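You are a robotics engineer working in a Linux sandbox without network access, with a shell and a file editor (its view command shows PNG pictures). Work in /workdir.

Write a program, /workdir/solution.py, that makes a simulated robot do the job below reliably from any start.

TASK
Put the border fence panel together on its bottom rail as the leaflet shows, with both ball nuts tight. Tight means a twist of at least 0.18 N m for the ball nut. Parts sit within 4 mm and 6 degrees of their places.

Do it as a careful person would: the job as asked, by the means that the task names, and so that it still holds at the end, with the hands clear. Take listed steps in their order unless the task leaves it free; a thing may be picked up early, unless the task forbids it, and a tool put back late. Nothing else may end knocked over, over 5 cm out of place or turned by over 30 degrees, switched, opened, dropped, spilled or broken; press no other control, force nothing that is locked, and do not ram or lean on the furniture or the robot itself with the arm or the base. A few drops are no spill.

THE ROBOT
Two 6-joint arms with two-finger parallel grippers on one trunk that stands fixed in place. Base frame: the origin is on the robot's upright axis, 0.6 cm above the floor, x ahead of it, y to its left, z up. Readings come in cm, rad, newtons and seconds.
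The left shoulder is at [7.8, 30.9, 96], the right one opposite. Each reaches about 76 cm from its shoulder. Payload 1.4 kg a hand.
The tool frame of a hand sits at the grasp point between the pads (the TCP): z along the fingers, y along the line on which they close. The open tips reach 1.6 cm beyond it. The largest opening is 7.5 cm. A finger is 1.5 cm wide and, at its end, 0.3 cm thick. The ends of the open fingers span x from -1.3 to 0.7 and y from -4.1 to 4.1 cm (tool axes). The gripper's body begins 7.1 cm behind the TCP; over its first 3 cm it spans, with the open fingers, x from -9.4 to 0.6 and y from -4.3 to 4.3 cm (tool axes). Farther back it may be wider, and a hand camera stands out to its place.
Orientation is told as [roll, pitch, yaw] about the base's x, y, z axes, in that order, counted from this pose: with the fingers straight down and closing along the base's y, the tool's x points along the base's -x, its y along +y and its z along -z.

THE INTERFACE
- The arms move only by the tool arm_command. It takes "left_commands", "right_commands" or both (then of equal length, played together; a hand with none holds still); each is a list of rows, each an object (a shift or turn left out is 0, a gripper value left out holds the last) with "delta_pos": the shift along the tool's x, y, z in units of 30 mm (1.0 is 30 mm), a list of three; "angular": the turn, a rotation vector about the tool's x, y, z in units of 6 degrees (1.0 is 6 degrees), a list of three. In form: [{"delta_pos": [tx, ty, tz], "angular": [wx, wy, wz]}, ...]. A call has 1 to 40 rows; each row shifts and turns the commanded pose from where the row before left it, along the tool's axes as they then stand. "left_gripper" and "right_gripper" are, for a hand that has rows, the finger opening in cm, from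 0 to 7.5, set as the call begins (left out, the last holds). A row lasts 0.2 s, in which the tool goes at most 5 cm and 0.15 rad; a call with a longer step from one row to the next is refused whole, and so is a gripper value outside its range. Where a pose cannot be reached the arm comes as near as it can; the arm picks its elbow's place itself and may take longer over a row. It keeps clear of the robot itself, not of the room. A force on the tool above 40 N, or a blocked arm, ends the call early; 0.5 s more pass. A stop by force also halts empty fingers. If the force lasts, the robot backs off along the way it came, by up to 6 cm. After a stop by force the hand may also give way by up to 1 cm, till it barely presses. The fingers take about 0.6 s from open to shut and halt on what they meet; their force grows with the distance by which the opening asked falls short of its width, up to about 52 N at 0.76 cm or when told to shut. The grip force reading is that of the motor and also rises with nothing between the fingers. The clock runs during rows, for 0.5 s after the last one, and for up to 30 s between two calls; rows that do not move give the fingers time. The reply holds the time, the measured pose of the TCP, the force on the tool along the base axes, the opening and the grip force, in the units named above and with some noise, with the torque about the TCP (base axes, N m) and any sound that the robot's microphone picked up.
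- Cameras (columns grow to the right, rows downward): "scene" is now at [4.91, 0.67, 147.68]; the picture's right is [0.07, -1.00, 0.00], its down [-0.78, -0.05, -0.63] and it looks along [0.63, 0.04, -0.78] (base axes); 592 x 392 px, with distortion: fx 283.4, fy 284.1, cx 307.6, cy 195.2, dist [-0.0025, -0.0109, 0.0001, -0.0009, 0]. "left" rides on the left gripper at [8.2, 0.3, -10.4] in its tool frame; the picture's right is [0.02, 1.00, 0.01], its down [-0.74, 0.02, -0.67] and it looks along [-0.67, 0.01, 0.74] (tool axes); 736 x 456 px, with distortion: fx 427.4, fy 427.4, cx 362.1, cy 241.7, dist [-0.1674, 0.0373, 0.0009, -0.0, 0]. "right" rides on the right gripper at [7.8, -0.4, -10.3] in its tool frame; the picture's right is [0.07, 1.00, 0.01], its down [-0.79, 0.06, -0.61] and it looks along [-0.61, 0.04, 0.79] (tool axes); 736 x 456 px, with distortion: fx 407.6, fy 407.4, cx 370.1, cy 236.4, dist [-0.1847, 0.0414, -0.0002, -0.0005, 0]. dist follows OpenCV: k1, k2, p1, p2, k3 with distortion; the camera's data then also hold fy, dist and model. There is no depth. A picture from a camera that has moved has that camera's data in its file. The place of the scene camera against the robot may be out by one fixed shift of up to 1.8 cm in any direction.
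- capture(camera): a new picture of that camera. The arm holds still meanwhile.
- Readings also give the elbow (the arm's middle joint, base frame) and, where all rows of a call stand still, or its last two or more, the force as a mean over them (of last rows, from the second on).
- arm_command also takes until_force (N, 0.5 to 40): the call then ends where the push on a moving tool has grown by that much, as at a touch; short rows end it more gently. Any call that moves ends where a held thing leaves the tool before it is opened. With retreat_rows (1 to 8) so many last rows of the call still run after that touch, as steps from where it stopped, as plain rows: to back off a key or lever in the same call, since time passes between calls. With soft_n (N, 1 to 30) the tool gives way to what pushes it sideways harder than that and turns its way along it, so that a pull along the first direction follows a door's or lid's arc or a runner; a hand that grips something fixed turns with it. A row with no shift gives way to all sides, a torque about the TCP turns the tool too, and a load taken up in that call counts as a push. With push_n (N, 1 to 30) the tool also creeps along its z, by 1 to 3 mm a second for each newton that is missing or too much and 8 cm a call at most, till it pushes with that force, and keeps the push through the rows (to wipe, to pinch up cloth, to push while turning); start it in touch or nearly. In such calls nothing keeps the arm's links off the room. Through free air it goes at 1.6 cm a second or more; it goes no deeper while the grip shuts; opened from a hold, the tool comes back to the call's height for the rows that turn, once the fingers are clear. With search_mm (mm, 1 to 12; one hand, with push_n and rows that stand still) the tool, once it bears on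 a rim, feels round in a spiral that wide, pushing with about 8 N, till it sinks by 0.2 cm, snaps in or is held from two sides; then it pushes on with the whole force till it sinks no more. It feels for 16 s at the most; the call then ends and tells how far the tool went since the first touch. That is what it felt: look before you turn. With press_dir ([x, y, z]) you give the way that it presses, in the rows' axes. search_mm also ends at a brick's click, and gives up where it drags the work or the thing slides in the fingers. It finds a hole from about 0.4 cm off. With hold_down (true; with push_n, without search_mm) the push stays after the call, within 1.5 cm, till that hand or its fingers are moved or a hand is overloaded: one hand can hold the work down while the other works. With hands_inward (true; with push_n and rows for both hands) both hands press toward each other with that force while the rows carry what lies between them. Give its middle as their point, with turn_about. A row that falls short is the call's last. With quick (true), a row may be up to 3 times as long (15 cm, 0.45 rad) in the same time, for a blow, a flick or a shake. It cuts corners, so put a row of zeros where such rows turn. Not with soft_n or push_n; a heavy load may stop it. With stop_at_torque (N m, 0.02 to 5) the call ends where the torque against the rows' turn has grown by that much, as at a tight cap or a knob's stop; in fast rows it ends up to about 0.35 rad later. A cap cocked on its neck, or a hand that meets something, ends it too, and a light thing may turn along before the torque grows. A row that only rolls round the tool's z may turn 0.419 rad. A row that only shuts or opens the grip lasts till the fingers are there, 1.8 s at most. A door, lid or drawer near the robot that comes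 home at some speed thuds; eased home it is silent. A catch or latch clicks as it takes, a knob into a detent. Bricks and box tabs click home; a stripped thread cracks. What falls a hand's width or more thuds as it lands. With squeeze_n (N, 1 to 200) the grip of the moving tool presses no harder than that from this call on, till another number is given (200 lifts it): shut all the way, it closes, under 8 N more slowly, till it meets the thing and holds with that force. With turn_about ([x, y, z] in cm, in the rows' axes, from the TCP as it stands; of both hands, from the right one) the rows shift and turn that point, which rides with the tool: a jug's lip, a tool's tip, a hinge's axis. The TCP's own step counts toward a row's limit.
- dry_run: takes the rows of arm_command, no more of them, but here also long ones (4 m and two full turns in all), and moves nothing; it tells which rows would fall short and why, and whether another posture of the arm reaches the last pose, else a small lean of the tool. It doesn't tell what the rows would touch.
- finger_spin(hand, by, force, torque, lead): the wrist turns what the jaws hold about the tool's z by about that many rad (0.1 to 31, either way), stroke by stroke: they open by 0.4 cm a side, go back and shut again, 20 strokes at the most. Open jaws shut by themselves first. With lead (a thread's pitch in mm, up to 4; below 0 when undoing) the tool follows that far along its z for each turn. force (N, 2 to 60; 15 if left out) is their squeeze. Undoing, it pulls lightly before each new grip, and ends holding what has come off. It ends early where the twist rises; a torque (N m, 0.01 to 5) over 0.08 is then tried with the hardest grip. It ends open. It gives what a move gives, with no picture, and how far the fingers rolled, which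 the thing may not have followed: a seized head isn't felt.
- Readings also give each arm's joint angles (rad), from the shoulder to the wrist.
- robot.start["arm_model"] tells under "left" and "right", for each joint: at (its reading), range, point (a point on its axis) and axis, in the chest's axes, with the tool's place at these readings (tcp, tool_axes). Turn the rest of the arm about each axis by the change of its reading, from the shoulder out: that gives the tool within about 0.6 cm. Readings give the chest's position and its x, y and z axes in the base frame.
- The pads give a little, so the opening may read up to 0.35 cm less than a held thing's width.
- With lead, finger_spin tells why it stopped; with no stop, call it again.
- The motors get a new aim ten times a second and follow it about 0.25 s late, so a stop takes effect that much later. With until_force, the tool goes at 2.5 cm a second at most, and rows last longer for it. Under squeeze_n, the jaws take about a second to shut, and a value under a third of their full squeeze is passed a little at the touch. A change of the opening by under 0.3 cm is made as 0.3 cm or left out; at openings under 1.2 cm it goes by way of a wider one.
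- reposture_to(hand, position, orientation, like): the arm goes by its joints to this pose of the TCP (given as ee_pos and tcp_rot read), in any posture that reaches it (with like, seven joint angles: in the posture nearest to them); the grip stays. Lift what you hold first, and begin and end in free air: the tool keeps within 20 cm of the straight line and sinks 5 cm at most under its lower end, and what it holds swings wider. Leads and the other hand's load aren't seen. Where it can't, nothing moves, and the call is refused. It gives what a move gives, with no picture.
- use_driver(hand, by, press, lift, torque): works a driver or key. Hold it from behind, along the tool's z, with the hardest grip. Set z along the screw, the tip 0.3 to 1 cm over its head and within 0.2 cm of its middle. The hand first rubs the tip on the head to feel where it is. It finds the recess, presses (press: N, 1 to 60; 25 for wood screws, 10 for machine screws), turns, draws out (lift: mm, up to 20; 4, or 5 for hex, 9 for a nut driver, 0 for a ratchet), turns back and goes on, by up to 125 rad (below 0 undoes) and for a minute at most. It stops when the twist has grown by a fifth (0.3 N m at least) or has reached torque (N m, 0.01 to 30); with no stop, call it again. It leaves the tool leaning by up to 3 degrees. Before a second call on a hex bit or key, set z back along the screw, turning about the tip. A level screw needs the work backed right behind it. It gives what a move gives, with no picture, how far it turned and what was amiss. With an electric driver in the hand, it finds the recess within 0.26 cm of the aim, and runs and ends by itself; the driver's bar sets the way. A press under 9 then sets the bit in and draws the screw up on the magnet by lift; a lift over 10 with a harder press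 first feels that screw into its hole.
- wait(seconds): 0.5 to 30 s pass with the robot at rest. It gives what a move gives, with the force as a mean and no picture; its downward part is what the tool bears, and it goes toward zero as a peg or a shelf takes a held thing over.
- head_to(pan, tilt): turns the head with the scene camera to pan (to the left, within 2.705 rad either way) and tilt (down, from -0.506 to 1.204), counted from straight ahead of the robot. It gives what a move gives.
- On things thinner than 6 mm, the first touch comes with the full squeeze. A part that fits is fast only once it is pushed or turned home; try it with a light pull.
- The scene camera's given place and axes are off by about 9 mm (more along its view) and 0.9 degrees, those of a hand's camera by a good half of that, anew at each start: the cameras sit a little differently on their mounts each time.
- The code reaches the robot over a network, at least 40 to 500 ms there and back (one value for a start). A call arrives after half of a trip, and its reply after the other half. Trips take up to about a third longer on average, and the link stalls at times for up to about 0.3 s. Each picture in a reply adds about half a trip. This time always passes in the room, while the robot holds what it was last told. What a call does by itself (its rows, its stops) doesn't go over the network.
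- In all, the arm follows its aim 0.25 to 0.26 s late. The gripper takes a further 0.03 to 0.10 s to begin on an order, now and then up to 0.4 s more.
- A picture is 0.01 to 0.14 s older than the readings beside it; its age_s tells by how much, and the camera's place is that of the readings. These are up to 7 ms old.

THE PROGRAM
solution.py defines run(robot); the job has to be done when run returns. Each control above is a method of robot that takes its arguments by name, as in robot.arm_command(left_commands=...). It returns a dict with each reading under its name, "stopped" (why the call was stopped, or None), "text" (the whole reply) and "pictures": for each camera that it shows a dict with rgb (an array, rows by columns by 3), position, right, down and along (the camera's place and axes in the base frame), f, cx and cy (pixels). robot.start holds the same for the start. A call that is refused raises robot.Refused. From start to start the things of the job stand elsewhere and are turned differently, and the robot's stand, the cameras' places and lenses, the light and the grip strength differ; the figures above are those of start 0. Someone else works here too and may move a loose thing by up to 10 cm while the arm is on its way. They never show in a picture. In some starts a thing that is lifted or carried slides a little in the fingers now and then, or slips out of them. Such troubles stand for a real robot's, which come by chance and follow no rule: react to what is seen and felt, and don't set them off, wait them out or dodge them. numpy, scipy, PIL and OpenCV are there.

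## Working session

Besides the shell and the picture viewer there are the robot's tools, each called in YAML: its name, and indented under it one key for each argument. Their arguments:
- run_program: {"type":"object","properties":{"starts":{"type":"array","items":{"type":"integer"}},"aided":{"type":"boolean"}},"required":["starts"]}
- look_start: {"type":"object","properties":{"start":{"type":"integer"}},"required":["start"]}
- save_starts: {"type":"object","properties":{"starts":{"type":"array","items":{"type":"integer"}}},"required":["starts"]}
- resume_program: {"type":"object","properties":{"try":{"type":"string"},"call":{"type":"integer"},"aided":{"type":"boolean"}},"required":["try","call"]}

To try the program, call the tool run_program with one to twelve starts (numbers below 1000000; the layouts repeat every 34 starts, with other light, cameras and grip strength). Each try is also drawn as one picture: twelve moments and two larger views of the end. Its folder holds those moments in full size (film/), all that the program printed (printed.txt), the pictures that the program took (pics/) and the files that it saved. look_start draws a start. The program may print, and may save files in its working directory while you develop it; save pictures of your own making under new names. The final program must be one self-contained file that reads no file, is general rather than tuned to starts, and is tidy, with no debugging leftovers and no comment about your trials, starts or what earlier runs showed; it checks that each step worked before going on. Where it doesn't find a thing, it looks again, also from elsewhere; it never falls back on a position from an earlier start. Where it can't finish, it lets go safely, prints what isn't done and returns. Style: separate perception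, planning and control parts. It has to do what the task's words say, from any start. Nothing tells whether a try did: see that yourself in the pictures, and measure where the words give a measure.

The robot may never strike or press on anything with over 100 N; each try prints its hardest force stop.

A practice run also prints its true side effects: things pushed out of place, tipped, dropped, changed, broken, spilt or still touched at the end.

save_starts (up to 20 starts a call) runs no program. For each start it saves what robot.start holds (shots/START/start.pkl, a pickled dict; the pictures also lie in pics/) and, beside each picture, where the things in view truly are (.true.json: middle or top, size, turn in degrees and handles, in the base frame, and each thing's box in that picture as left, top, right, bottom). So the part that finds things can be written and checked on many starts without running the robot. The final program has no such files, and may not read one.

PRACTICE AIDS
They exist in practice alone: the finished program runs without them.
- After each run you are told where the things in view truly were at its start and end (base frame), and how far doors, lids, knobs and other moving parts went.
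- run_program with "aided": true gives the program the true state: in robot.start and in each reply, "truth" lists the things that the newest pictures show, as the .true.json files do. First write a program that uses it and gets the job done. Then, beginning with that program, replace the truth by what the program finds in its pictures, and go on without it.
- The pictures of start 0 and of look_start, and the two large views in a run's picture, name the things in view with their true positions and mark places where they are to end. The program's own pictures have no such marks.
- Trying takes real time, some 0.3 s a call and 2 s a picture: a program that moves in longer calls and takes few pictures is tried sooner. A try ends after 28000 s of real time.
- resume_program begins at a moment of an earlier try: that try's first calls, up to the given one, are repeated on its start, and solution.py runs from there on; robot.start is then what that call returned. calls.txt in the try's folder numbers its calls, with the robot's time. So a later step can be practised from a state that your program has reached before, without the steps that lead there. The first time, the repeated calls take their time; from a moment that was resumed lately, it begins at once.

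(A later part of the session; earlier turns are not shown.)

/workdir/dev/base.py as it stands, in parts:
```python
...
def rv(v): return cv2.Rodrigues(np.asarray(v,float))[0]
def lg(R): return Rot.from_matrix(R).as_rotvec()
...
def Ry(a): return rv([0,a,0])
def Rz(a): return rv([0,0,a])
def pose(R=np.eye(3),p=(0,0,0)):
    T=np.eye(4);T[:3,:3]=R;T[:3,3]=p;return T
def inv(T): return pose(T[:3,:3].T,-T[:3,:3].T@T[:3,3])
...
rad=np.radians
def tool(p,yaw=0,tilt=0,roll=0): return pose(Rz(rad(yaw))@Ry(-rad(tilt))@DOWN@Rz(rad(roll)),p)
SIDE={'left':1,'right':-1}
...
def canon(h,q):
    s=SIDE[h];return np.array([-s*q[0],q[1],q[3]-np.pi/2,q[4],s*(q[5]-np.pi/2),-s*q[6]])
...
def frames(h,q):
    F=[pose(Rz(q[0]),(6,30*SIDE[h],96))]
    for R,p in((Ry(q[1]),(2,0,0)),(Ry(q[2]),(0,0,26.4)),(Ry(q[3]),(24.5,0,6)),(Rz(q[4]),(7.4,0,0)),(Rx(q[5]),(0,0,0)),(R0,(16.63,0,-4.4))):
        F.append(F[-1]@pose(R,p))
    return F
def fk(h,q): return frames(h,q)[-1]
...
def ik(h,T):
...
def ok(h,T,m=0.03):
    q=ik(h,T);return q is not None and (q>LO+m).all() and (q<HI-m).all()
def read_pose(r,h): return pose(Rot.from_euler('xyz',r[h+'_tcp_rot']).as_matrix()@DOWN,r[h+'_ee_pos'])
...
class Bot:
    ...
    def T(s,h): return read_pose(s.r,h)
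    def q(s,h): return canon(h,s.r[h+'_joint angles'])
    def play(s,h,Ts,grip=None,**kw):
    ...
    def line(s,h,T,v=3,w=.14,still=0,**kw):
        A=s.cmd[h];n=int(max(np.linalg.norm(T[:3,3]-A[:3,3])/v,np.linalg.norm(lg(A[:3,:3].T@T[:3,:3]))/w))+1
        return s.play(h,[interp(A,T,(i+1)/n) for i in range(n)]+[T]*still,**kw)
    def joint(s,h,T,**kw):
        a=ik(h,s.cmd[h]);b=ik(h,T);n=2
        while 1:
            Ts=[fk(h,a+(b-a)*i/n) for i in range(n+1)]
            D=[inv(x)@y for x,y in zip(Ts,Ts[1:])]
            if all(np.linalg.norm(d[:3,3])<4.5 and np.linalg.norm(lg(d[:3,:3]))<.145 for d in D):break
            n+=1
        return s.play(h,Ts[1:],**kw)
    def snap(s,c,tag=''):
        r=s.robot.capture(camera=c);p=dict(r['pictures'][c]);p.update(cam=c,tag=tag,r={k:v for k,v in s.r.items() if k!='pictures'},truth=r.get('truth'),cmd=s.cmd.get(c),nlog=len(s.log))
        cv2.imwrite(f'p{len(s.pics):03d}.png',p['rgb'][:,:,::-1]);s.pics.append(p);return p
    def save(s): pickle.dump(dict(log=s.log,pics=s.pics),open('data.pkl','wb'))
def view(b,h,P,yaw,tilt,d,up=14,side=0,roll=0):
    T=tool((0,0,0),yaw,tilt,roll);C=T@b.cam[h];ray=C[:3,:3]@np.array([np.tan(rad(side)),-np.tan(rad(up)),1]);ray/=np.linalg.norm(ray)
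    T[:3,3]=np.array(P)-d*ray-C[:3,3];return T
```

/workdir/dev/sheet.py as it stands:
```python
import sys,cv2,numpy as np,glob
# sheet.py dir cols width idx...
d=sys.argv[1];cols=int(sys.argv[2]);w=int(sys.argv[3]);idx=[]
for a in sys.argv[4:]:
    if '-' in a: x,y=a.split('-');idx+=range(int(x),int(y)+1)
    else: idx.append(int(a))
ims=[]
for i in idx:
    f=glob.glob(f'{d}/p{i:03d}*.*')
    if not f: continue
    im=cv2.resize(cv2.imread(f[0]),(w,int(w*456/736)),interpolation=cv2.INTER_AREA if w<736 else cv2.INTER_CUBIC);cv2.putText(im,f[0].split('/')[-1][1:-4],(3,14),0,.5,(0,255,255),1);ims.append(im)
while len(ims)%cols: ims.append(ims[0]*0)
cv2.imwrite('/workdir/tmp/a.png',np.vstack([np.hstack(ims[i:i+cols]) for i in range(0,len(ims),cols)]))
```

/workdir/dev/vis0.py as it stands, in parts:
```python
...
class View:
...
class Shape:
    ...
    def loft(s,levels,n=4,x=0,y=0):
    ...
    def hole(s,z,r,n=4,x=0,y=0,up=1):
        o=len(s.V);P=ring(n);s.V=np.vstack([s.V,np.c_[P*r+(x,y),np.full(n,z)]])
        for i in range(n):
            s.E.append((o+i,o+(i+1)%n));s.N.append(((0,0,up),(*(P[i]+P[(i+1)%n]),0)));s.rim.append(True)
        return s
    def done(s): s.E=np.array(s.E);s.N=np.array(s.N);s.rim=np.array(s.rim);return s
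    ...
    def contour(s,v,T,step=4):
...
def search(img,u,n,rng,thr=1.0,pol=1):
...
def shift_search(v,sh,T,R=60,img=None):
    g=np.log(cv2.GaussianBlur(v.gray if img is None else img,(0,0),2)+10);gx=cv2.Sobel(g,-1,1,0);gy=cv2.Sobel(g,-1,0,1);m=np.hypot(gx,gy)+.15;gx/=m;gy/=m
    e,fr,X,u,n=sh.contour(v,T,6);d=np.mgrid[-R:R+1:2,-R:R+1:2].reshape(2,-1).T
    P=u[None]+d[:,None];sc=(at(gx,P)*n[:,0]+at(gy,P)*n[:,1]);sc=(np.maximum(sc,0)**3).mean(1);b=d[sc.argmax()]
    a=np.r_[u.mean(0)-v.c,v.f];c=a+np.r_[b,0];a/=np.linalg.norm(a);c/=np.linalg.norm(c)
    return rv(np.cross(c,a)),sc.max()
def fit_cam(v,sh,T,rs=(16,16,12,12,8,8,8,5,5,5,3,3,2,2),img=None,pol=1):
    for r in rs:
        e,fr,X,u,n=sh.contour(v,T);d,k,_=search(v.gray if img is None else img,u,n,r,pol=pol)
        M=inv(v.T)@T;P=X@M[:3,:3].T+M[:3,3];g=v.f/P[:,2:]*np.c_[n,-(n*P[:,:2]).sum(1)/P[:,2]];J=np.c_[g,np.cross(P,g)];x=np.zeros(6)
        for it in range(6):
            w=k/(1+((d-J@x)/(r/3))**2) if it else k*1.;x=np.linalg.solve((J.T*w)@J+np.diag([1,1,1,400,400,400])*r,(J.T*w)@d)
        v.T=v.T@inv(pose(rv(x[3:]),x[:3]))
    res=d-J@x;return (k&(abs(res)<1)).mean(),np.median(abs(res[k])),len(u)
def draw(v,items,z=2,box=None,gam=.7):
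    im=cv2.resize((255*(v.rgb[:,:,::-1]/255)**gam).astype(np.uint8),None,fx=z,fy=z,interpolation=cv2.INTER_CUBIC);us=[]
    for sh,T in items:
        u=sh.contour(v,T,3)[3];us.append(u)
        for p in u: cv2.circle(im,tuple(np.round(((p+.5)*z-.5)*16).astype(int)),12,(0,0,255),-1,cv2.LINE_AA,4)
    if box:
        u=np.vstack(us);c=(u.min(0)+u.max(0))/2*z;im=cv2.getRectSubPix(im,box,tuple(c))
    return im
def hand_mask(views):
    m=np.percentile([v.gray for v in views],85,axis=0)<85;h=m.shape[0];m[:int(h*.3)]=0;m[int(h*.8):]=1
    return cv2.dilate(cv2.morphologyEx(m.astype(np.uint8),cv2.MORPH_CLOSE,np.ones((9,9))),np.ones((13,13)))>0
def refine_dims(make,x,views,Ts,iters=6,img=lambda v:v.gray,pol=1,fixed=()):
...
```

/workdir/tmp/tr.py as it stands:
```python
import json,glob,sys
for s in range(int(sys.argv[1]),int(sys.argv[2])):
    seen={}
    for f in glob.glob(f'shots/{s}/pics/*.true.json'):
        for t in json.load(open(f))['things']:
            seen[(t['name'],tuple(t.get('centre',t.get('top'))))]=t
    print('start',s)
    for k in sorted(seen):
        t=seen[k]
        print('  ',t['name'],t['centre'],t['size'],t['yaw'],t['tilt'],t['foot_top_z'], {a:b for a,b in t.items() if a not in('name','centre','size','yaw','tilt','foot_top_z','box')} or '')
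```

View /workdir/tmp/a.png

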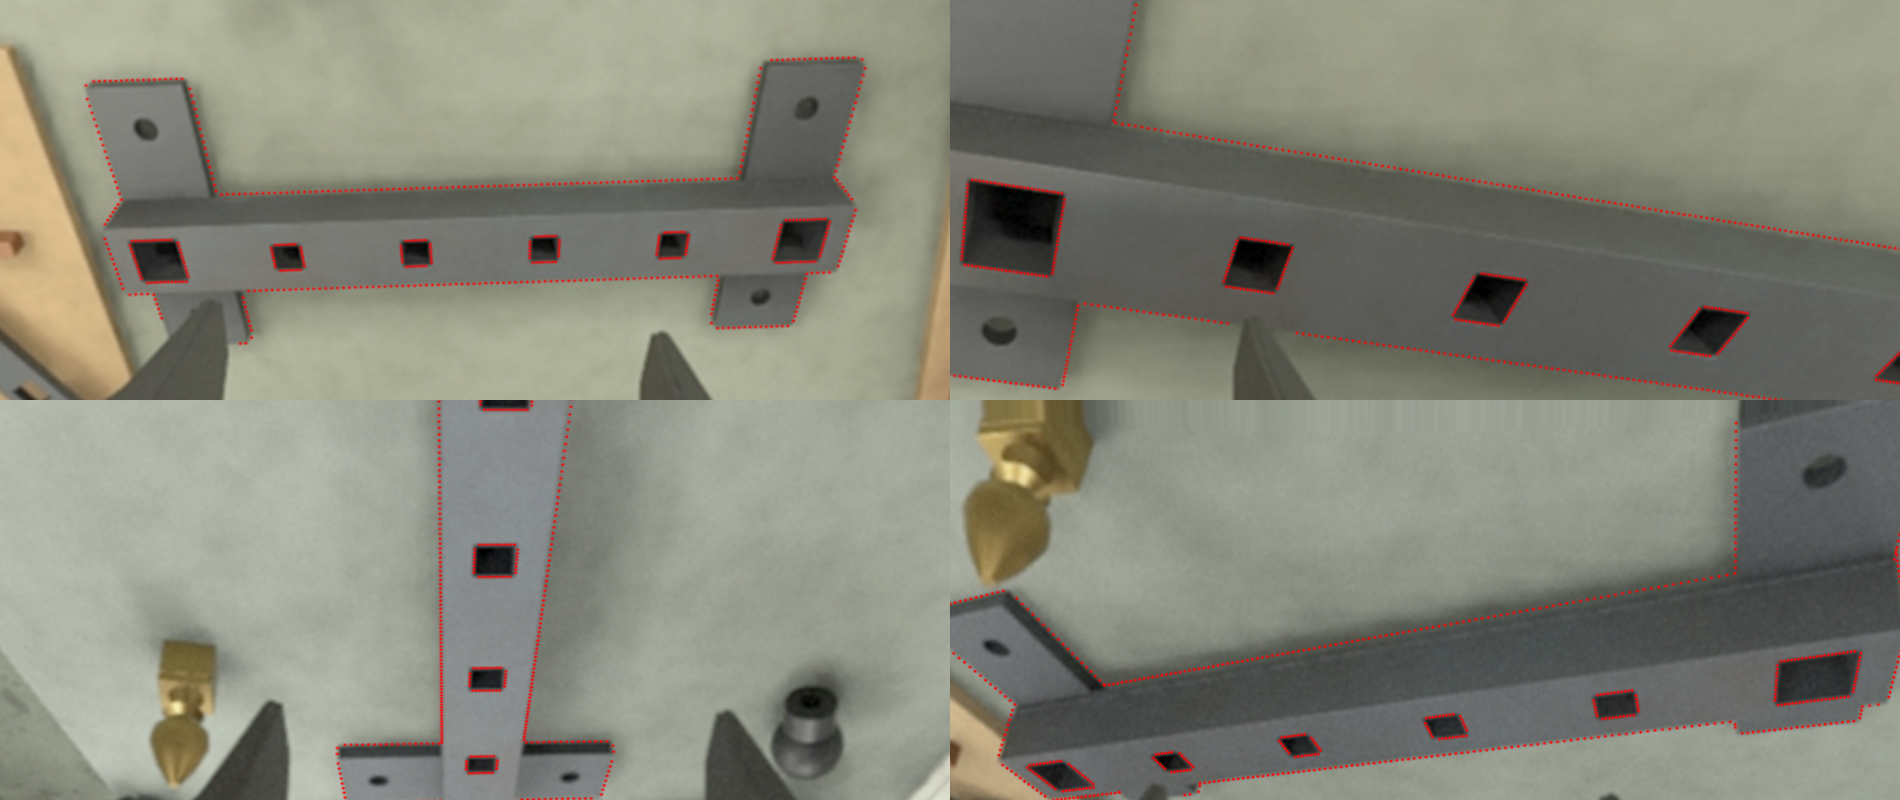

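```bash
cd /workdir/dev && cat >> vis0.py <<'E'
def rail_shape(k):
    s=Shape().loft([(.8,16,1.6),(3.6,16,1.6)]);del s.E[:4],s.N[:4],s.rim[:4]
    for a in(-1,1): s.loft([(0,2,6.5),(.8,2,6.5)],x=a*14).hole(3.6,1.05,x=a*14).hole(3.6,.65,x=a*2.8).hole(3.6,.65,x=a*8.4)
    s.V*=k;return s.done()
def load(run):
    d=pickle.load(open(f'/workdir/runs/{run}/data.pkl','rb'));V=[View(p) for p in d['pics']]
    for v in V: v.lin=(v.gray/100)**2.2*100
    for h in SIDE:
        vs=[v for v in V if v.p['cam']==h and v.p['r'][h+'_finger_gap']>7]
        if len(vs)>5:
            m=hand_mask(vs[::max(1,len(vs)//25)])
            for v in vs:v.valid&=~m
    return d,V
def info(v,sh,T):
    e,fr,X,u,n=sh.contour(v,T);d,k,_=search(v.lin,u,n,2);k&=abs(d)<.7
    M=inv(v.T)@T;P=X@M[:3,:3].T+M[:3,3];g=v.f/P[:,2:]*np.c_[n,-(n*P[:,:2]).sum(1)/P[:,2]];J=np.c_[g,np.cross(P,g)][k];return J.T@J
E
cat > a2.py <<'E'
from vis0 import *
import sys
run=sys.argv[1];d,V=load(run)
t=[t for p in d['pics'] for t in p['truth'] if t['name']=='bottom rail'][0]
sh=rail_shape(t['size'][0]/32);T=pose(Rz(rad(t['yaw'])),t['centre'][:2]+[t['foot_top_z'][0]]);out=[]
for i,v in enumerate(V):
    if v.p['tag'] not in('rail','x','hole','step'):continue
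    if len(sh.contour(v,T)[0])<200: continue
    R,sc=shift_search(v,sh,T);v.T=v.T@pose(R);fit_cam(v,sh,T);q=fit_cam(v,sh,T,(3,2,2),v.lin);h=v.p['cam']
    if q[0]>.8 and q[1]<.2: out.append(dict(h=h,q=canon(h,v.p['r'][h+'_joint angles']),C0=v.T0,C=v.T,cmd=v.p['cmd'],H=info(v,sh,T),i=i,tag=v.p['tag'],Tr=read_pose(v.p['r'],h)))
    else: print('bad',i,q)
pickle.dump(out,open(f'../runs/{run}/cal.pkl','wb'))
E
cat > a3.py <<'E'
from base import *
import sys
from scipy.optimize import least_squares
D=pickle.load(open(f'../runs/{sys.argv[1]}/cal.pkl','rb'))
AX=[2,1,1,1,2,0]
def grav(h,q):
    F=frames(h,q);m=[(1,1.5,(0,0,13)),(2,1.0,(12,0,5)),(3,.45,(5,0,2)),(4,.4,(2,0,0)),(5,.7,(8,0,-1))];tau=np.zeros(6)
    for j in range(6):
        for k,mm,c in m:
            if k>=j: tau[j]+=F[j][:3,AX[j]]@np.cross((F[k]@np.r_[c,1])[:3]-F[j][:3,3],[0,0,-9.81*mm])/100
    return tau
def ex(x):return pose(rv(x[3:]),x[:3])
for h in SIDE:
  S=[d for d in D if d['h']==h]
  for d in S: d['g']=grav(h,d['q']);d['e']=ik(h,d['cmd'])-d['q']
  for name,use in(('off',[1,1,0,0,0,0]),('off+grav',[1,1,1,0,0,0]),('+slack',[1,1,1,1,0,0]),('+gsign',[1,1,1,1,1,0]),('+gain',[1,1,1,1,1,1])):
    sig=np.array([[.5,.5,.5,.01,.01,.01],[.03]*6,[0,.005,.005,.03,.03,.03],[.01]*6,[0,0,0,.01,.01,.01],[.02]*6])*np.array(use)[:,None]
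    def err(x):
        p=x.reshape(6,6)*sig;o=[]
        for d in S:
            dq=p[1]+p[2]*d['g']+p[3]*np.tanh(d['e']/.004)+p[4]*np.tanh(d['g']/.02)+p[5]*d['q']
            C=fk(h,d['q']+dq)@inv(fk(h,d['q']))@d['C0']@ex(p[0]);E=inv(C)@d['C'];o.append(np.r_[E[:3,3],lg(E[:3,:3])])
        return np.array(o)
    Ls=[np.linalg.cholesky(np.linalg.inv(np.linalg.inv(d['H'])*.5**2+np.diag([.05]*3+[.002]*3)**2)).T for d in S]
    r=least_squares(lambda x:np.r_[np.concatenate([L@e for L,e in zip(Ls,err(x))]),x],np.zeros(36));e=err(r.x)
    X=inv(S[0]['C0'])@S[0]['Tr'];et=np.array([np.r_[(inv(X)@ex(a)@X)[:3,3],np.degrees(X[:3,:3].T@a[3:])] for a in e])
    print(h,len(S),name,'cost %.0f'%r.cost,'tcp rms',np.sqrt((et**2).mean(0)))
  print(r.x.reshape(6,6)*sig)
E
python3 a2.py 006_start0; python3 a3.py 006_start0
```

```text
bad 32 (np.float64(0.775), np.float64(0.1823087202055359), 280)
left 14 off cost 124 tcp rms [0.069 0.106 0.119 0.235 0.204 0.203]
left 14 off+grav cost 88 tcp rms [0.06  0.097 0.091 0.18  0.136 0.183]
left 14 +slack cost 53 tcp rms [0.042 0.072 0.076 0.148 0.112 0.12 ]
left 14 +gsign cost 51 tcp rms [0.044 0.068 0.076 0.143 0.115 0.119]
left 14 +gain cost 48 tcp rms [0.048 0.059 0.072 0.128 0.105 0.124]
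[[-0.562  0.509 -1.01  -0.003 -0.009 -0.005]
 [-0.011 -0.     0.033  0.006  0.016 -0.   ]
 [-0.     0.001 -0.005 -0.007  0.004 -0.   ]
 [-0.004 -0.003 -0.003 -0.002 -0.002 -0.004]
 [-0.    -0.    -0.     0.001  0.002 -0.001]
 [-0.007 -0.003 -0.004 -0.009 -0.012 -0.002]]
right 20 off cost 612 tcp rms [0.24  0.247 0.237 0.184 0.401 0.227]
right 20 off+grav cost 410 tcp rms [0.129 0.234 0.135 0.205 0.438 0.215]
right 20 +slack cost 353 tcp rms [0.126 0.212 0.121 0.236 0.409 0.175]
right 20 +gsign cost 350 tcp rms [0.125 0.213 0.121 0.231 0.403 0.177]
right 20 +gain cost 249 tcp rms [0.1   0.129 0.123 0.205 0.3   0.21 ]
[[ 0.689  0.243 -0.18  -0.004  0.004 -0.006]
 [-0.004  0.032 -0.097 -0.009 -0.001 -0.022]
 [ 0.     0.     0.009  0.027 -0.007 -0.003]
 [-0.003 -0.002 -0.004 -0.01   0.    -0.002]
 [ 0.     0.    -0.     0.01   0.001 -0.009]
 [-0.014  0.004  0.027  0.056 -0.013 -0.006]]
```

```bash
cd /workdir && python3 tmp/tr.py 16 17 | cut -c1-70 && cat > solution.py <<'E'
import sys
sys.path.insert(0,'/workdir/dev')
from base import *
def run(robot):
    b=Bot(robot)
    def go(h,T,tag,**kw):
        if not ok(h,T): print('skip',tag);return
        b.joint(h,T,**kw);b.line(h,T);b.snap(h,tag)
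    R,L='right','left'
    go(L,tool((18,55,100),60,10),'y')
    rail=np.array([37.7,-2.8,78])
    rng=np.random.default_rng(0)
    def rand_views(h,n):
        k=0
        while k<n:
            T=view(b,h,rail,rng.uniform(-130,130),rng.uniform(-25,50),rng.uniform(20,38),15,roll=rng.uniform(-25,25))
            if ok(h,T,.1) and 88<T[2,3] and T[1,3]<4 and 25<T[0,3]<50: go(h,T,'rail');k+=1
    rand_views(R,45)
    T0=view(b,R,rail,20,10,23,15);go(R,T0,'rail');q0=ik(R,T0)
    for j in range(6):
        for a in(.02,.04,.06,.04,.02,0):
            q=q0.copy();q[j]+=a;b.line(R,fk(R,q));b.snap(R,'step')
    for j in range(6):
        for a in list(np.arange(8,24)*.0015*(1.8 if j in(1,2) else 1))+[0]:
            q=q0.copy();q[j]+=a;b.line(R,fk(R,q));b.log[-1]['tag']=f'j{j}'
    D=np.array([8,15,20,11,8,9])*1e-3
    for k in range(16):
        q=q0+rng.normal(0,.006,6);n=10 if k<8 else 6
        b.play(R,[fk(R,q+D*a*(-1)**i) for i,a in enumerate(np.linspace(1.6,.6,n)) for _ in range(1 if k<8 else 2)]+[fk(R,q)]);b.log[-1]['tag']='dither'
    # gripper pictures
    go(R,tool((38,-8,98),0,40),'y')
    c=np.array([33,-8,106])
    for yaw,tilt,d in((-90,55,36),(-60,50,36),(-90,30,36),(-110,55,36)):
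        go(L,view(b,L,c,yaw,tilt,d,12),'grip');b.snap('scene','grip')
    go(L,view(b,L,c,-90,55,38,12),'grip')
    go(R,tool((38,-8,98),0,40),'y',grip=1.2);b.snap(L,'grip')
    go(R,tool((35,-3,98),90,10),'y');b.snap(L,'grip')
    go(R,tool((35,-3,98),90,10),'y',grip=7.5);b.snap(L,'grip')
    go(R,tool((35,-3,104),90,80),'y');b.snap(L,'grip')
    go(R,tool((38,-3,98),0,20),'y',grip=3)
    go(L,view(b,L,(38,-3,100),-90,55,21,14),'grip')
    go(L,view(b,L,(38,-3,100),-110,55,21,14),'grip')
    go(R,tool((38,-3,98),60,20),'y');b.snap(L,'grip')
    b.save()
E
```

```text
start 16
   bottom rail [37.7, -2.8, 76.2] [31.5, 12.8, 3.5] -90.0 0 [74.4, 78.
   bud finial [24.3, -54.6, 77.4] [2.2, 2.2, 5.9] 127.0 0 [74.4, 80.3]
   bud finial [37.7, -49.3, 78.3] [2.2, 2.2, 5.9] -138.0 0 [75.3, 81.2
   bud finial [41.6, -35.2, 78.3] [2.2, 2.2, 5.9] -121.0 0 [75.3, 81.2
   bud finial [44.3, -48.2, 78.3] [2.2, 2.2, 5.9] 167.0 0 [75.3, 81.2]
   end post [37.3, 31.9, 84.2] [2.0, 2.0, 17.7] 92.0 0 [75.3, 93.0] 
   end post [37.6, 24.1, 84.2] [2.0, 2.0, 17.7] -88.0 0 [75.3, 93.0] 
   picket shoe [22.6, 49.2, 75.3] [2.8, 2.8, 1.7] 160.0 0 [74.4, 76.1]
   picket shoe [25.1, 34.3, 76.1] [2.8, 2.8, 1.7] -12.0 0 [75.3, 77.0]
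   picket shoe [36.9, 49.5, 75.3] [2.8, 2.8, 1.7] -152.0 0 [74.4, 76.1
   picket shoe [64.6, 30.8, 75.3] [2.8, 2.8, 1.7] 61.0 0 [74.4, 76.1] 
   plain picket [46.5, 36.9, 84.9] [1.2, 1.2, 19.2] 92.0 0 [75.3, 94.5
   plain picket [47.1, 19.8, 84.9] [1.2, 1.2, 19.2] 92.0 0 [75.3, 94.5
   punched top rail [39.8, -28.2, 76.9] [30.5, 2.5, 0.8] 9.0 0 [76.5, 
   twisted picket [46.7, 31.2, 85.9] [1.6, 1.6, 21.2] 4.0 0 [75.3, 96.
   twisted picket [46.9, 25.5, 85.9] [1.6, 1.6, 21.2] 92.0 0 [75.3, 96
```

run_program:
  starts: [16]
  aided: true

```text
start 16: the program ran to its end; ended at 476 s after 370 calls; force stops 0; side effects: none; picture: runs/008_start16/film.png
truly, at the start (base frame, cm): bottom rail middle [37.7, -2.8, 76.2], turned -90.0 degrees; picket shoe middle [36.9, 49.5, 75.3], turned -152.0 degrees; plain picket middle [46.5, 36.9, 84.9], turned 92.0 degrees; bud finial middle [37.7, -49.3, 78.3], turned -138.0 degrees; picket shoe middle [25.1, 34.3, 76.1], turned -12.0 degrees; twisted picket middle [46.7, 31.2, 85.9], turned 4.0 degrees; bud finial middle [24.3, -54.6, 77.4], turned 127.0 degrees; picket shoe middle [22.6, 49.2, 75.3], turned 160.0 degrees; twisted picket middle [46.9, 25.5, 85.9], turned 92.0 degrees; bud finial middle [41.6, -35.2, 78.3], turned -121.0 degrees; picket shoe middle [64.6, 30.8, 75.3], turned 61.0 degrees; plain picket middle [47.1, 19.8, 84.9], turned 92.0 degrees; bud finial middle [44.3, -48.2, 78.3], turned 167.0 degrees; end post middle [37.3, 31.9, 84.2], turned 92.0 degrees; end post middle [37.6, 24.1, 84.2], turned -88.0 degrees; punched top rail middle [39.8, -28.2, 76.9], turned 9.0 degrees
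truly, at the end (base frame, cm): bottom rail middle [37.7, -2.8, 76.2], turned -90.0 degrees; picket shoe middle [36.9, 49.5, 75.3], turned -152.0 degrees; plain picket middle [46.5, 36.9, 84.9], turned 92.0 degrees; bud finial middle [37.7, -49.3, 78.3], turned -138.0 degrees; picket shoe middle [25.1, 34.3, 76.1], turned -12.0 degrees; twisted picket middle [46.7, 31.2, 85.9], turned 4.0 degrees; bud finial middle [24.3, -54.6, 77.4], turned 127.0 degrees; picket shoe middle [22.6, 49.2, 75.3], turned 160.0 degrees; twisted picket middle [46.9, 25.5, 85.9], turned 92.0 degrees; bud finial middle [41.6, -35.2, 78.3], turned -121.0 degrees; picket shoe middle [64.6, 30.8, 75.3], turned 61.0 degrees; plain picket middle [47.1, 19.8, 84.9], turned 92.0 degrees; bud finial middle [44.3, -48.2, 78.3], turned 167.0 degrees; end post middle [37.3, 31.9, 84.2], turned 92.0 degrees; end post middle [37.6, 24.1, 84.2], turned -88.0 degrees; punched top rail middle [39.8, -28.2, 76.9], turned 9.0 degrees
skip grip
skip grip
skip grip
!! None , tilt: [-0.045, 1.129]
!! None , tilt: [-0.045, 1.129]
skip grip
```

```bash
cd /workdir/dev; python3 a2.py 008_start16; sed -i 's/  for d in S: d\[.g.\]=/  if not S: continue\n&/' a3.py; python3 a3.py 008_start16; python3 - <<'E'
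from base import *
d=pickle.load(open('../runs/008_start16/data.pkl','rb'))
R='right'
for j in range(6):
    L=[l for l in d['log'] if l.get('tag')==f'j{j}']
    print(j,np.round([1000*(canon(R,l['r'][R+'_joint angles'])-ik(R,l['cmd']))[j] for l in L]).astype(int), 'others',np.round([1000*(canon(R,l['r'][R+'_joint angles'])-ik(R,l['cmd']))[(j+1)%6] for l in L]).astype(int))
for l in d['log']:
    if l.get('tag')=='dither': print(np.round(1000*(canon(R,l['r'][R+'_joint angles'])-ik(R,l['cmd']))).astype(int),(read_pose(l['r'],R)-l['cmd'])[:3,3])
for l in d['log']:
    if 'out of' in l['r']['text']: print([x for x in l['r']['text'].split('\n') if 'out of' in x],ik(l['h'],l['cmd']))
print([(i,p['cam']) for i,p in enumerate(d['pics']) if p['tag']=='grip'])
E
```

```text
bad 1 (np.float64(0.45), np.float64(0.5996192554047743), 340)
bad 6 (np.float64(0.8296296296296296), np.float64(0.2253976030594273), 405)
bad 11 (np.float64(0.9230769230769231), np.float64(0.21590602674765308), 403)
bad 18 (np.float64(0.8307291666666666), np.float64(0.2446931363947112), 384)
bad 27 (np.float64(0.6335877862595419), np.float64(0.33941725725259775), 262)
bad 29 (np.float64(0.4666666666666667), np.float64(0.5973930196928225), 315)
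bad 30 (np.float64(0.5620689655172414), np.float64(0.33766904791249486), 290)
bad 38 (np.float64(0.8693586698337292), np.float64(0.38642993096955), 421)
bad 45 (np.float64(0.5157384987893463), np.float64(0.4664322296100174), 413)
right 73 off cost 1723 tcp rms [0.173 0.215 0.22  0.248 0.155 0.126]
right 73 off+grav cost 1247 tcp rms [0.114 0.181 0.132 0.287 0.253 0.146]
right 73 +slack cost 1053 tcp rms [0.107 0.157 0.124 0.28  0.215 0.117]
right 73 +gsign cost 1049 tcp rms [0.106 0.158 0.122 0.282 0.215 0.122]
right 73 +gain cost 754 tcp rms [0.075 0.121 0.11  0.277 0.144 0.138]
[[-0.016 -0.095  0.088  0.005 -0.001  0.002]
 [-0.004  0.081 -0.205  0.105 -0.032  0.025]
 [-0.    -0.006  0.028 -0.053  0.028  0.002]
 [-0.004  0.     0.    -0.    -0.001 -0.   ]
 [-0.    -0.    -0.     0.005  0.001  0.   ]
 [-0.018  0.051  0.028 -0.005  0.023 -0.001]]
0 [-5 -7 -5 -8 -6 -6 -7 -7 -7 -7 -3 -5 -6 -8 -5 -6  2] others [10 10 10 10 10 10 10 10 10 10 10 10 10 10 10 10  8]
1 [-10  -6  -7 -12 -12  -8 -11 -11  -9  -7  -7  -8 -11 -11  -9 -12  15] others [-5 -5 -5 -3 -5 -3 -3 -3 -3 -5 -5 -5 -5 -5 -5 -5 -7]
2 [-13 -10  -9  -5  -7  -5  -5  -8  -4   1  -2  -4   0  -3  -1   1  11] others [ 8  6  6  4  4  3  3  3  3 -1  1  1  1 -1 -1 -1  1]
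3 [ -6  -3  -4  -6  -3  -3  -4  -5  -6  -8  -9 -11   1   2   1  -1   6] others [3 5 5 5 5 5 5 5 5 5 5 5 5 5 5 5 3]
4 [ -5  -6  -8  -4  -6  -7  -9 -10 -12 -13  -5  -6  -8  -9 -11 -12  10] others [3 3 3 3 3 3 3 3 3 3 3 3 3 3 3 3 3]
5 [ -6  -8  -9 -11  -3  -5  -6  -6  -7  -9  -3  -5  -6  -5  -6  -8   8] others [2 2 2 2 2 2 2 2 2 2 2 2 2 3 3 3 0]
[ 1 -1  4 -2 -1  4] [-0.104 -0.01  -0.046]
[ 3 -4  2  3  0  2] [-0.116  0.009  0.079]
[ 2 -7 -5  7 -1  4] [-0.004  0.061  0.349]
[ 4 -2  5  2 -4  6] [-0.214  0.003 -0.012]
[ 0 -5  5  0 -2  4] [-0.074 -0.065  0.012]
[ 0 -2 -3  1  0  3] [0.031 0.029 0.124]
[ 1 -3  3 -1  0  5] [-0.094 -0.008  0.008]
[ 5  2 -3  3 -2  8] [-0.086  0.158  0.032]
[  4   1 -10   5  -2   5] [-0.039  0.221  0.192]
[ 3  3  2 -2 -1  4] [-0.08   0.047 -0.189]
[4 0 8 0 1 4] [-0.255 -0.035 -0.127]
[ 7  1  1  5 -2  5] [-0.277  0.122 -0.042]
[ 4  3  3 -2 -1  7] [-0.135  0.092 -0.195]
[ 1 -5  0  3 -1  3] [-0.013 -0.007  0.167]
[ 4  6  1 -1 -2  1] [-0.074  0.05  -0.246]
[ 3  4 -4  1 -1  6] [-0.067  0.119 -0.114]
['left hand out of reach, approached as far as the arm can: row 4 (row 4: the arm would meet the other arm; short by 1.7 cm and 0.035 rad)'] [-0.409  0.181 -0.004  0.878 -0.85   0.924]
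['left hand out of reach, approached as far as the arm can: row 1 (row 1: the arm would meet the other arm; short by 2.1 cm and 0.052 rad)'] [-0.409  0.181 -0.004  0.878 -0.85   0.924]
[(84, 'left'), (85, 'scene'), (86, 'left'), (87, 'scene'), (88, 'scene'), (89, 'scene'), (91, 'left'), (93, 'left'), (95, 'left'), (97, 'left'), (99, 'left'), (101, 'left')]
```

```bash
cd /workdir/dev && cat > a4.py <<'E'
from base import *
import sys
AX=[2,1,1,1,2,0]
def grav(h,q):
    F=frames(h,q);m=[(1,1.5,(0,0,13)),(2,1.0,(12,0,5)),(3,.45,(5,0,2)),(4,.4,(2,0,0)),(5,.7,(8,0,-1))];tau=np.zeros((6,3))
    for j in range(6):
        for k,mm,c in m:
            if k>=j: tau[j]+=F[j][:3,:3].T@np.cross((F[k]@np.r_[c,1])[:3]-F[j][:3,3],[0,0,-9.81*mm])/100
    return tau
def sk(p):return np.array([[0,-p[2],p[1]],[p[2],0,-p[0]],[-p[1],p[0],0]])
def adj(T):R=T[:3,:3];return np.block([[R,sk(T[:3,3])@R],[np.zeros((3,3)),R]])
def feats(d):
    h=d['h'];q=d['q'];F=frames(h,q);Ci=inv(d['C0']);A=[adj(Ci@f) for f in F[:6]];J=np.array([A[j][:,3+AX[j]] for j in range(6)]).T
    G=grav(h,q);g=G[range(6),AX];e=ik(h,d['cmd'])-q;B=adj(Ci@pose(p=(45,0,75)))
    f=dict(camp=np.eye(6)[:,:3],camr=np.eye(6)[:,3:],railp=B[:,:3],raily=B[:,5:],tilt=B[:,3:5],off=J,grav=(J*g)[:,:3],gravw=(J*g)[:,3:],slack=J*np.tanh(e/.004),err=J*e,gsign=J*np.tanh(g/.03),
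      linkp=np.hstack([a[:,:3] for a in A]),linkr=np.hstack([a[:,3:] for a in A]),gain=J*q,flex=np.hstack([A[j][:,3:]*G[j] for j in range(6)]),
      slg=J*np.tanh((g+0)/.05*-1+e/.004))
    for k in(1,2,3,4,6): f[f'h{k}']=np.hstack([J*np.sin(k*q),J*np.cos(k*q)])
    return f
sets=[]
for run in sys.argv[1:]:
  D=pickle.load(open(f'../runs/{run}/cal.pkl','rb'))
  for h in SIDE:
    S=[d for d in D if d['h']==h]
    if not S:continue
    Fs=[feats(d) for d in S];y=np.concatenate([np.r_[(inv(d['C0'])@d['C'])[:3,3],lg((inv(d['C0'])@d['C'])[:3,:3])] for d in S])
    from scipy.linalg import block_diag
    K={k:(lambda M:M@M.T)(np.vstack([f[k] for f in Fs])) for k in Fs[0]}
    K['pix']=block_diag(*[np.linalg.inv(d['H']) for d in S]);K['jn']=block_diag(*[f['off']@f['off'].T for f in Fs])
    sets.append((K,y,Fs,S))
keys=list(K);sig={k:.01 for k in keys};sig.update(camp=.4,railp=.1,linkp=.1,pix=.5,err=.3,jn=.001)
for it in range(40):
    num={k:0 for k in keys};den=dict(num);ll=0
    for K,y,_,_ in sets:
        C=sum(sig[k]**2*K[k] for k in keys);Ci=np.linalg.inv(C);a=Ci@y;ll+=y@a+np.linalg.slogdet(C)[1]
        for k in keys:num[k]+=a@K[k]@a;den[k]+=(Ci*K[k]).sum()
    for k in keys:sig[k]*=(num[k]/den[k])**.5
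print(ll,{k:float('%.2g'%v) for k,v in sig.items()})
for K,y,Fs,S in sets:
    a=np.linalg.solve(sum(sig[k]**2*K[k] for k in keys),y);print(S[0]['h'],len(S))
    for k in Fs[0]:
        x=sig[k]**2*np.vstack([f[k] for f in Fs]).T@a
        if abs(x).max()>1e-3:print('  ',k,x)
E
python3 a4.py 006_start0 008_start16
```

```text
-5280.211078785229 {'camp': 0.46, 'camr': 0.0031, 'railp': 0.92, 'raily': 6.2e-05, 'tilt': 0.012, 'off': 0.027, 'grav': 1.3e-13, 'gravw': 0.014, 'slack': 7.2e-08, 'err': 0.1, 'gsign': 0.00063, 'linkp': 0.081, 'linkr': 0.0016, 'gain': 0.0013, 'flex': 0.00062, 'slg': 0.0022, 'h1': 0.00036, 'h2': 6.5e-07, 'h3': 2.5e-07, 'h4': 0.00036, 'h6': 1.8e-06, 'pix': 0.64, 'jn': 0.00075}
left 14
   camp [-0.506  0.553 -0.788]
   camr [ 0.001 -0.004 -0.003]
   railp [0.379 0.133 0.365]
   tilt [ 0.006 -0.02 ]
   off [-0.005  0.007 -0.    -0.001 -0.007 -0.005]
   gravw [ 0.003  0.021 -0.004]
   err [ 0.019 -0.066 -0.072 -0.084 -0.047 -0.088]
   linkp [-0.011  0.029  0.003  0.003  0.029 -0.006 -0.055  0.029 -0.014  0.014  0.029 -0.024 -0.029 -0.005 -0.024 -0.029 -0.014 -0.002]
   linkr [ 0.001  0.    -0.     0.     0.     0.001  0.001 -0.    -0.     0.001 -0.     0.    -0.    -0.001 -0.    -0.     0.    -0.002]
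   slg [-0.003 -0.     0.     0.    -0.002 -0.002]
right 20
   camp [ 0.628  0.226 -0.381]
   camr [-0.001 -0.    -0.001]
   railp [1.494 0.248 0.127]
   tilt [-0.007 -0.016]
   off [-0.013 -0.004  0.006  0.044  0.013 -0.026]
   gravw [0.017 0.018 0.002]
   err [ 0.043 -0.094 -0.082 -0.242 -0.095 -0.103]
   linkp [-0.039 -0.005  0.001 -0.004 -0.005 -0.029 -0.018 -0.005  0.009 -0.016 -0.005  0.031 -0.011  0.025  0.031 -0.011  0.02  -0.008]
   linkr [-0.    -0.    -0.    -0.002 -0.    -0.    -0.001  0.     0.002 -0.     0.     0.    -0.     0.     0.    -0.    -0.    -0.   ]
   gain [ 0.001  0.    -0.002  0.001 -0.    -0.001]
   slg [-0.004  0.    -0.     0.001 -0.001 -0.001]
right 73
   camp [ 0.065  0.094 -0.142]
   camr [ 0.001 -0.003 -0.001]
   railp [ 2.185  0.037 -0.133]
   tilt [ 0.003 -0.009]
   off [ 0.012  0.002 -0.001  0.078 -0.029  0.051]
   gravw [ 0.008  0.001 -0.003]
   err [-0.047 -0.087 -0.026 -0.024 -0.04  -0.067]
   linkp [-0.051  0.007 -0.001  0.001  0.007 -0.016 -0.151  0.007 -0.009  0.097  0.007 -0.053 -0.003  0.116 -0.053 -0.003  0.002 -0.003]
   linkr [ 0.002  0.     0.     0.001  0.    -0.002 -0.002 -0.    -0.     0.001  0.    -0.     0.     0.001 -0.     0.     0.    -0.001]
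   gain [-0.001  0.     0.    -0.    -0.    -0.   ]
   slg [-0.003 -0.     0.    -0.001 -0.001 -0.   ]
```

```bash
cd /workdir && python3 dev/sheet.py runs/008_start16 3 640 84 85 86 91 93 95 97 99 101
```

```text
(no output)
```

View /workdir/tmp/a.png

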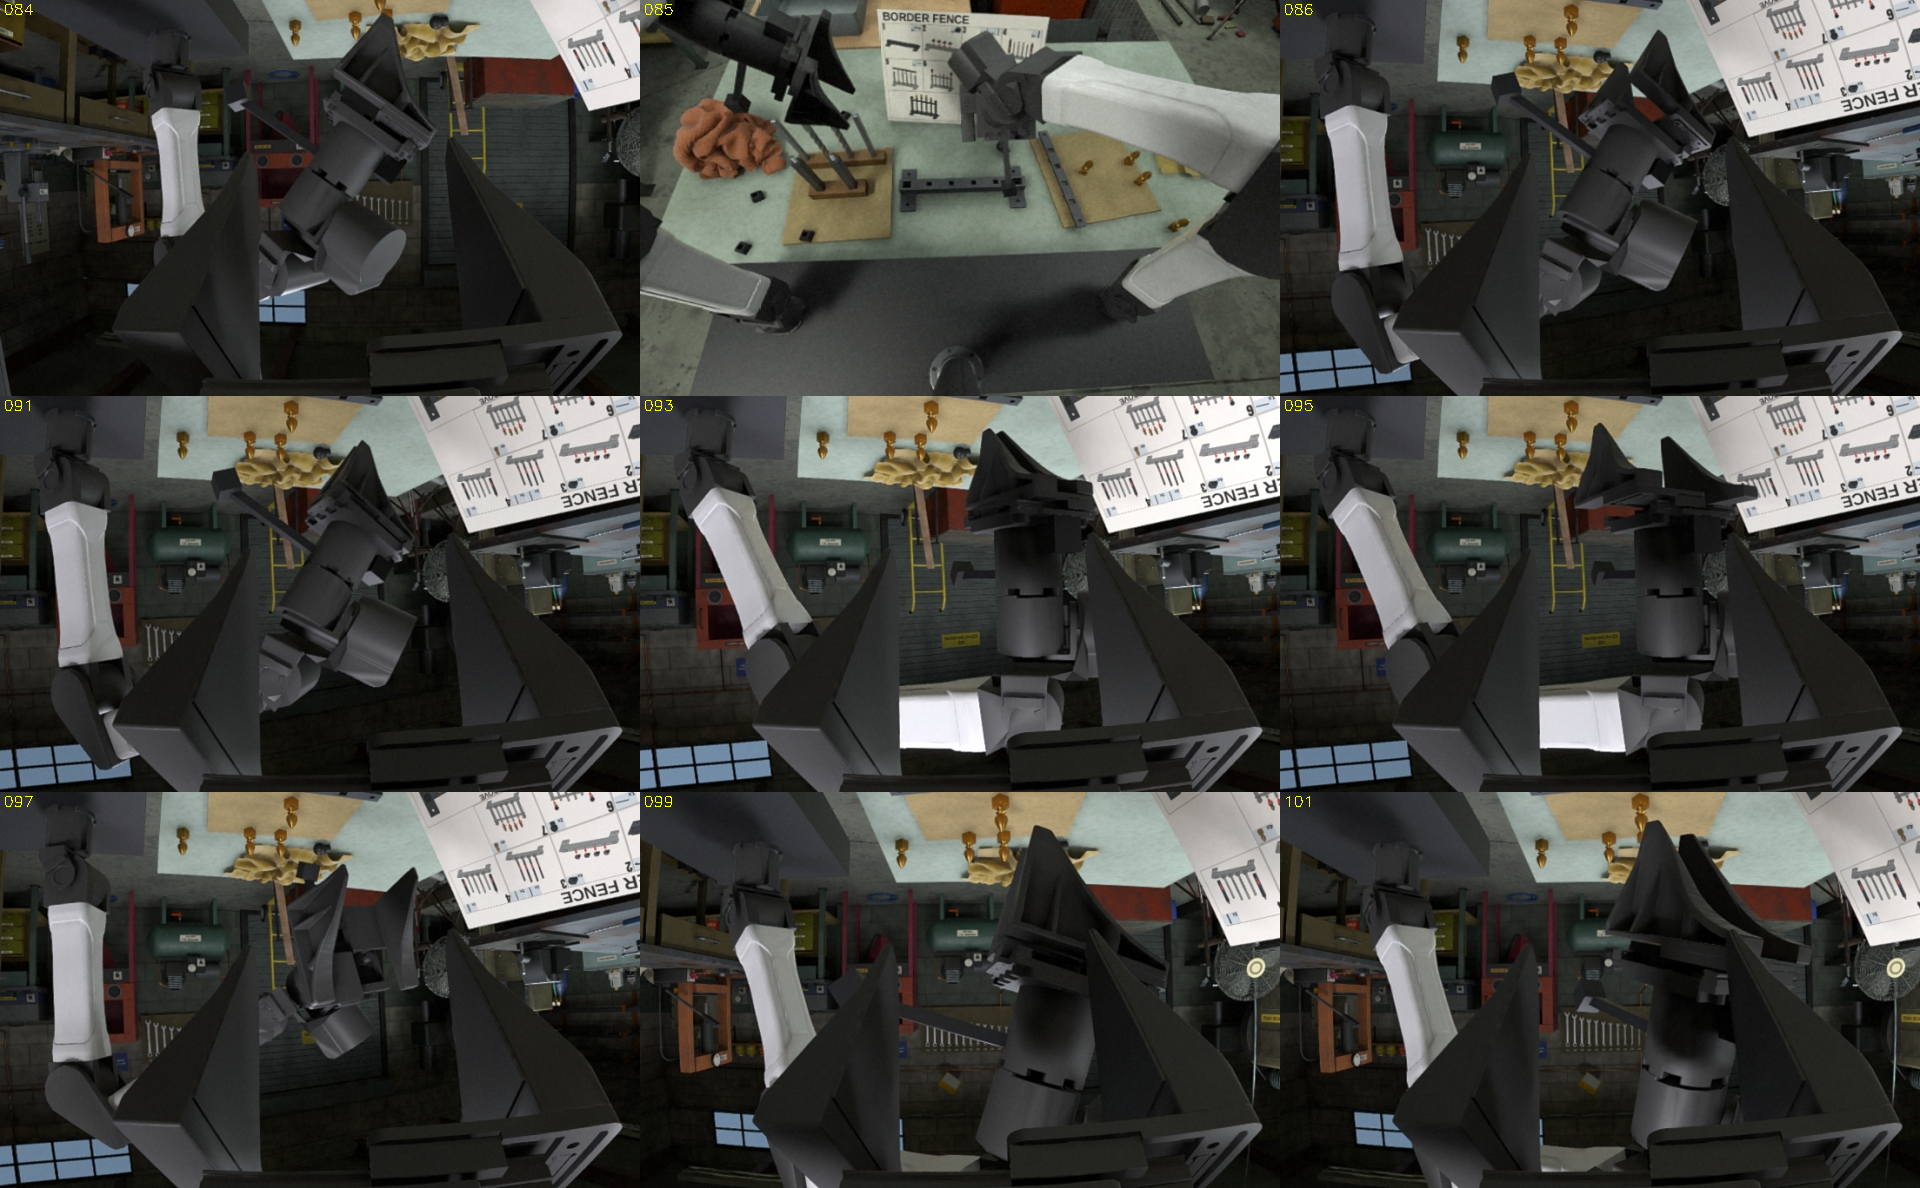

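```bash
cd /workdir/dev && cat > a5.py <<'E'
from vis0 import *
d,V=load('006_start0');k=.988
for v in V: v.blue=(v.rgb[:,:,2].astype(np.float32)/100)**2.2*100
def sc(s): s.V=s.V*k;return s.done()
def shoe(x): return sc(Shape().loft([(0,x[0]),(x[1],x[0]),(x[2],x[3])]).hole(x[2],x[4]))
def top(x):
    s=Shape().loft([(0,x[0],x[1]),(x[2],x[0],x[1])])
    for a in(-1,1): s.hole(x[2],x[3],16,x=a*14).hole(x[2],x[4],x=a*2.8).hole(x[2],x[4],x=a*8.4)
    return sc(s)
def nut(x):
    a=np.linspace(-.85,1.5,18)
    return sc(Shape().loft([(0,x[1]),(x[3],x[1])],32).loft(list(zip(x[2]+x[0]*np.sin(a),x[0]*np.cos(a))),32))
def fin(x): return sc(Shape().loft([(0,x[0]),(x[1],x[0])]).loft([(x[1],.65),(2.5,.4),(2.8,x[2]),(3.0,.45),(3.2,x[3]),(3.5,x[4]),(3.8,x[5]),(4.2,x[6]),(4.6,x[7]),(5.2,x[8]),(x[10],x[9])],24))
def post(x): return sc(Shape().loft([(3,x[0]),(x[1],x[0])]).loft([(x[1],x[2]),(x[3],x[2])],16))
def pick(x): return sc(Shape().loft([(15,x[0]),(x[1],x[0]),(19.5,x[2])]))
ims=[]
def go(mk,x,items,fixed,img=lambda v:v.lin,pol=1,z=4,R=45):
    sh=mk(x);vs=[];Ts=[]
    import copy
    for i,T in items:
        v=copy.copy(V[i]);Rr,s=shift_search(v,sh,T,R,img(v));v.T=v.T@pose(Rr);fit_cam(v,sh,T,(6,6,6,4,4,4,3,3),img(v),pol);vs.append(v);Ts.append(T)
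    x=refine_dims(mk,x,vs,Ts,10,img,pol,fixed);sh=mk(x)
    for v,T in zip(vs,Ts): print(np.array(fit_cam(v,sh,T,(2,2),img(v),pol)),end='')
    print()
    for v,T in list(zip(vs,Ts))[:2]: ims.append(draw(v,[(sh,T)],z,(480,480)))
P=lambda x,y,z,a,t=0:pose(Rz(rad(a))@Ry(rad(t)),(x,y,z))
go(shoe,[1.4,.7,1.7,.9,.68],[(i,P(34,2.3,73.4,1)) for i in(43,44,42,21,7,9)]+[(19,P(37.2,-5.4,73.4,144))],[0])
go(top,[15.5,1.25,.8,.47,.68],[(i,P(59,-36.2,75.5,-143,4)@pose(p=(0,0,-.4))) for i in(25,17,24,26,20,5)],[0,2],z=2)
go(fin,[1.0,1.9,.7,.7,.95,1.1,1.05,.9,.6,.2,6],[(i,P(40.1,-19.7,73.4,176)) for i in(19,21,22,9,36,38,24)],[10],lambda v:v.blue,z=3)
v=V[22];r=v.T[:3,:3]@np.r_[(np.array([336+70,186+30])-v.c)/v.f,1];c=v.T[:3,3]+r*(74.7-v.T[2,3])/r[2];print(c)
go(nut,[1.6,1.1,2.65,1.45],[(i,P(*c,-52,79)@pose(p=(0,0,-2.6))) for i in(22,23,24,26)],[0])
pickle.dump(ims,open('../tmp/ims.pkl','wb'))
cv2.imwrite('../tmp/a.png',np.vstack([np.hstack(ims[i:i+4]) for i in(0,4)]))
E
python3 a5.py
```

```text
dims [1.4   0.782 1.687 0.883 0.649] bias px 0.17410935011876563
[  0.896   0.15  115.   ][ 0.848  0.173 99.   ][ 0.983  0.108 59.   ][ 0.886  0.104 88.   ][ 0.919  0.105 99.   ][ 0.771  0.23  70.   ][ 0.81  0.34 84.  ]
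dims [15.5    1.249  0.8    0.508  0.721] bias px -0.12165259572859959
[  0.975   0.139 402.   ][  0.934   0.159 347.   ][  0.955   0.061 222.   ][  0.952   0.079 229.   ][  0.934   0.086 197.   ][  0.967   0.086 212.   ]
dims [0.998 1.982 0.813 0.518 0.942 1.071 1.097 0.949 0.702 0.219 6.   ] bias px 0.04486085333716251
[ 0.874  0.128 87.   ][ 0.98   0.097 50.   ][ 0.986  0.087 71.   ][ 0.986  0.082 71.   ][ 1.     0.099 53.   ][ 0.892  0.153 65.   ][ 1.     0.097 53.   ]
[ 36.409 -33.485  74.7  ]
dims [1.6   1.103 2.669 1.301] bias px 0.014449358184638186
[ 1.     0.067 66.   ][ 0.986  0.077 71.   ][ 1.     0.064 59.   ][ 1.     0.063 59.   ]
```

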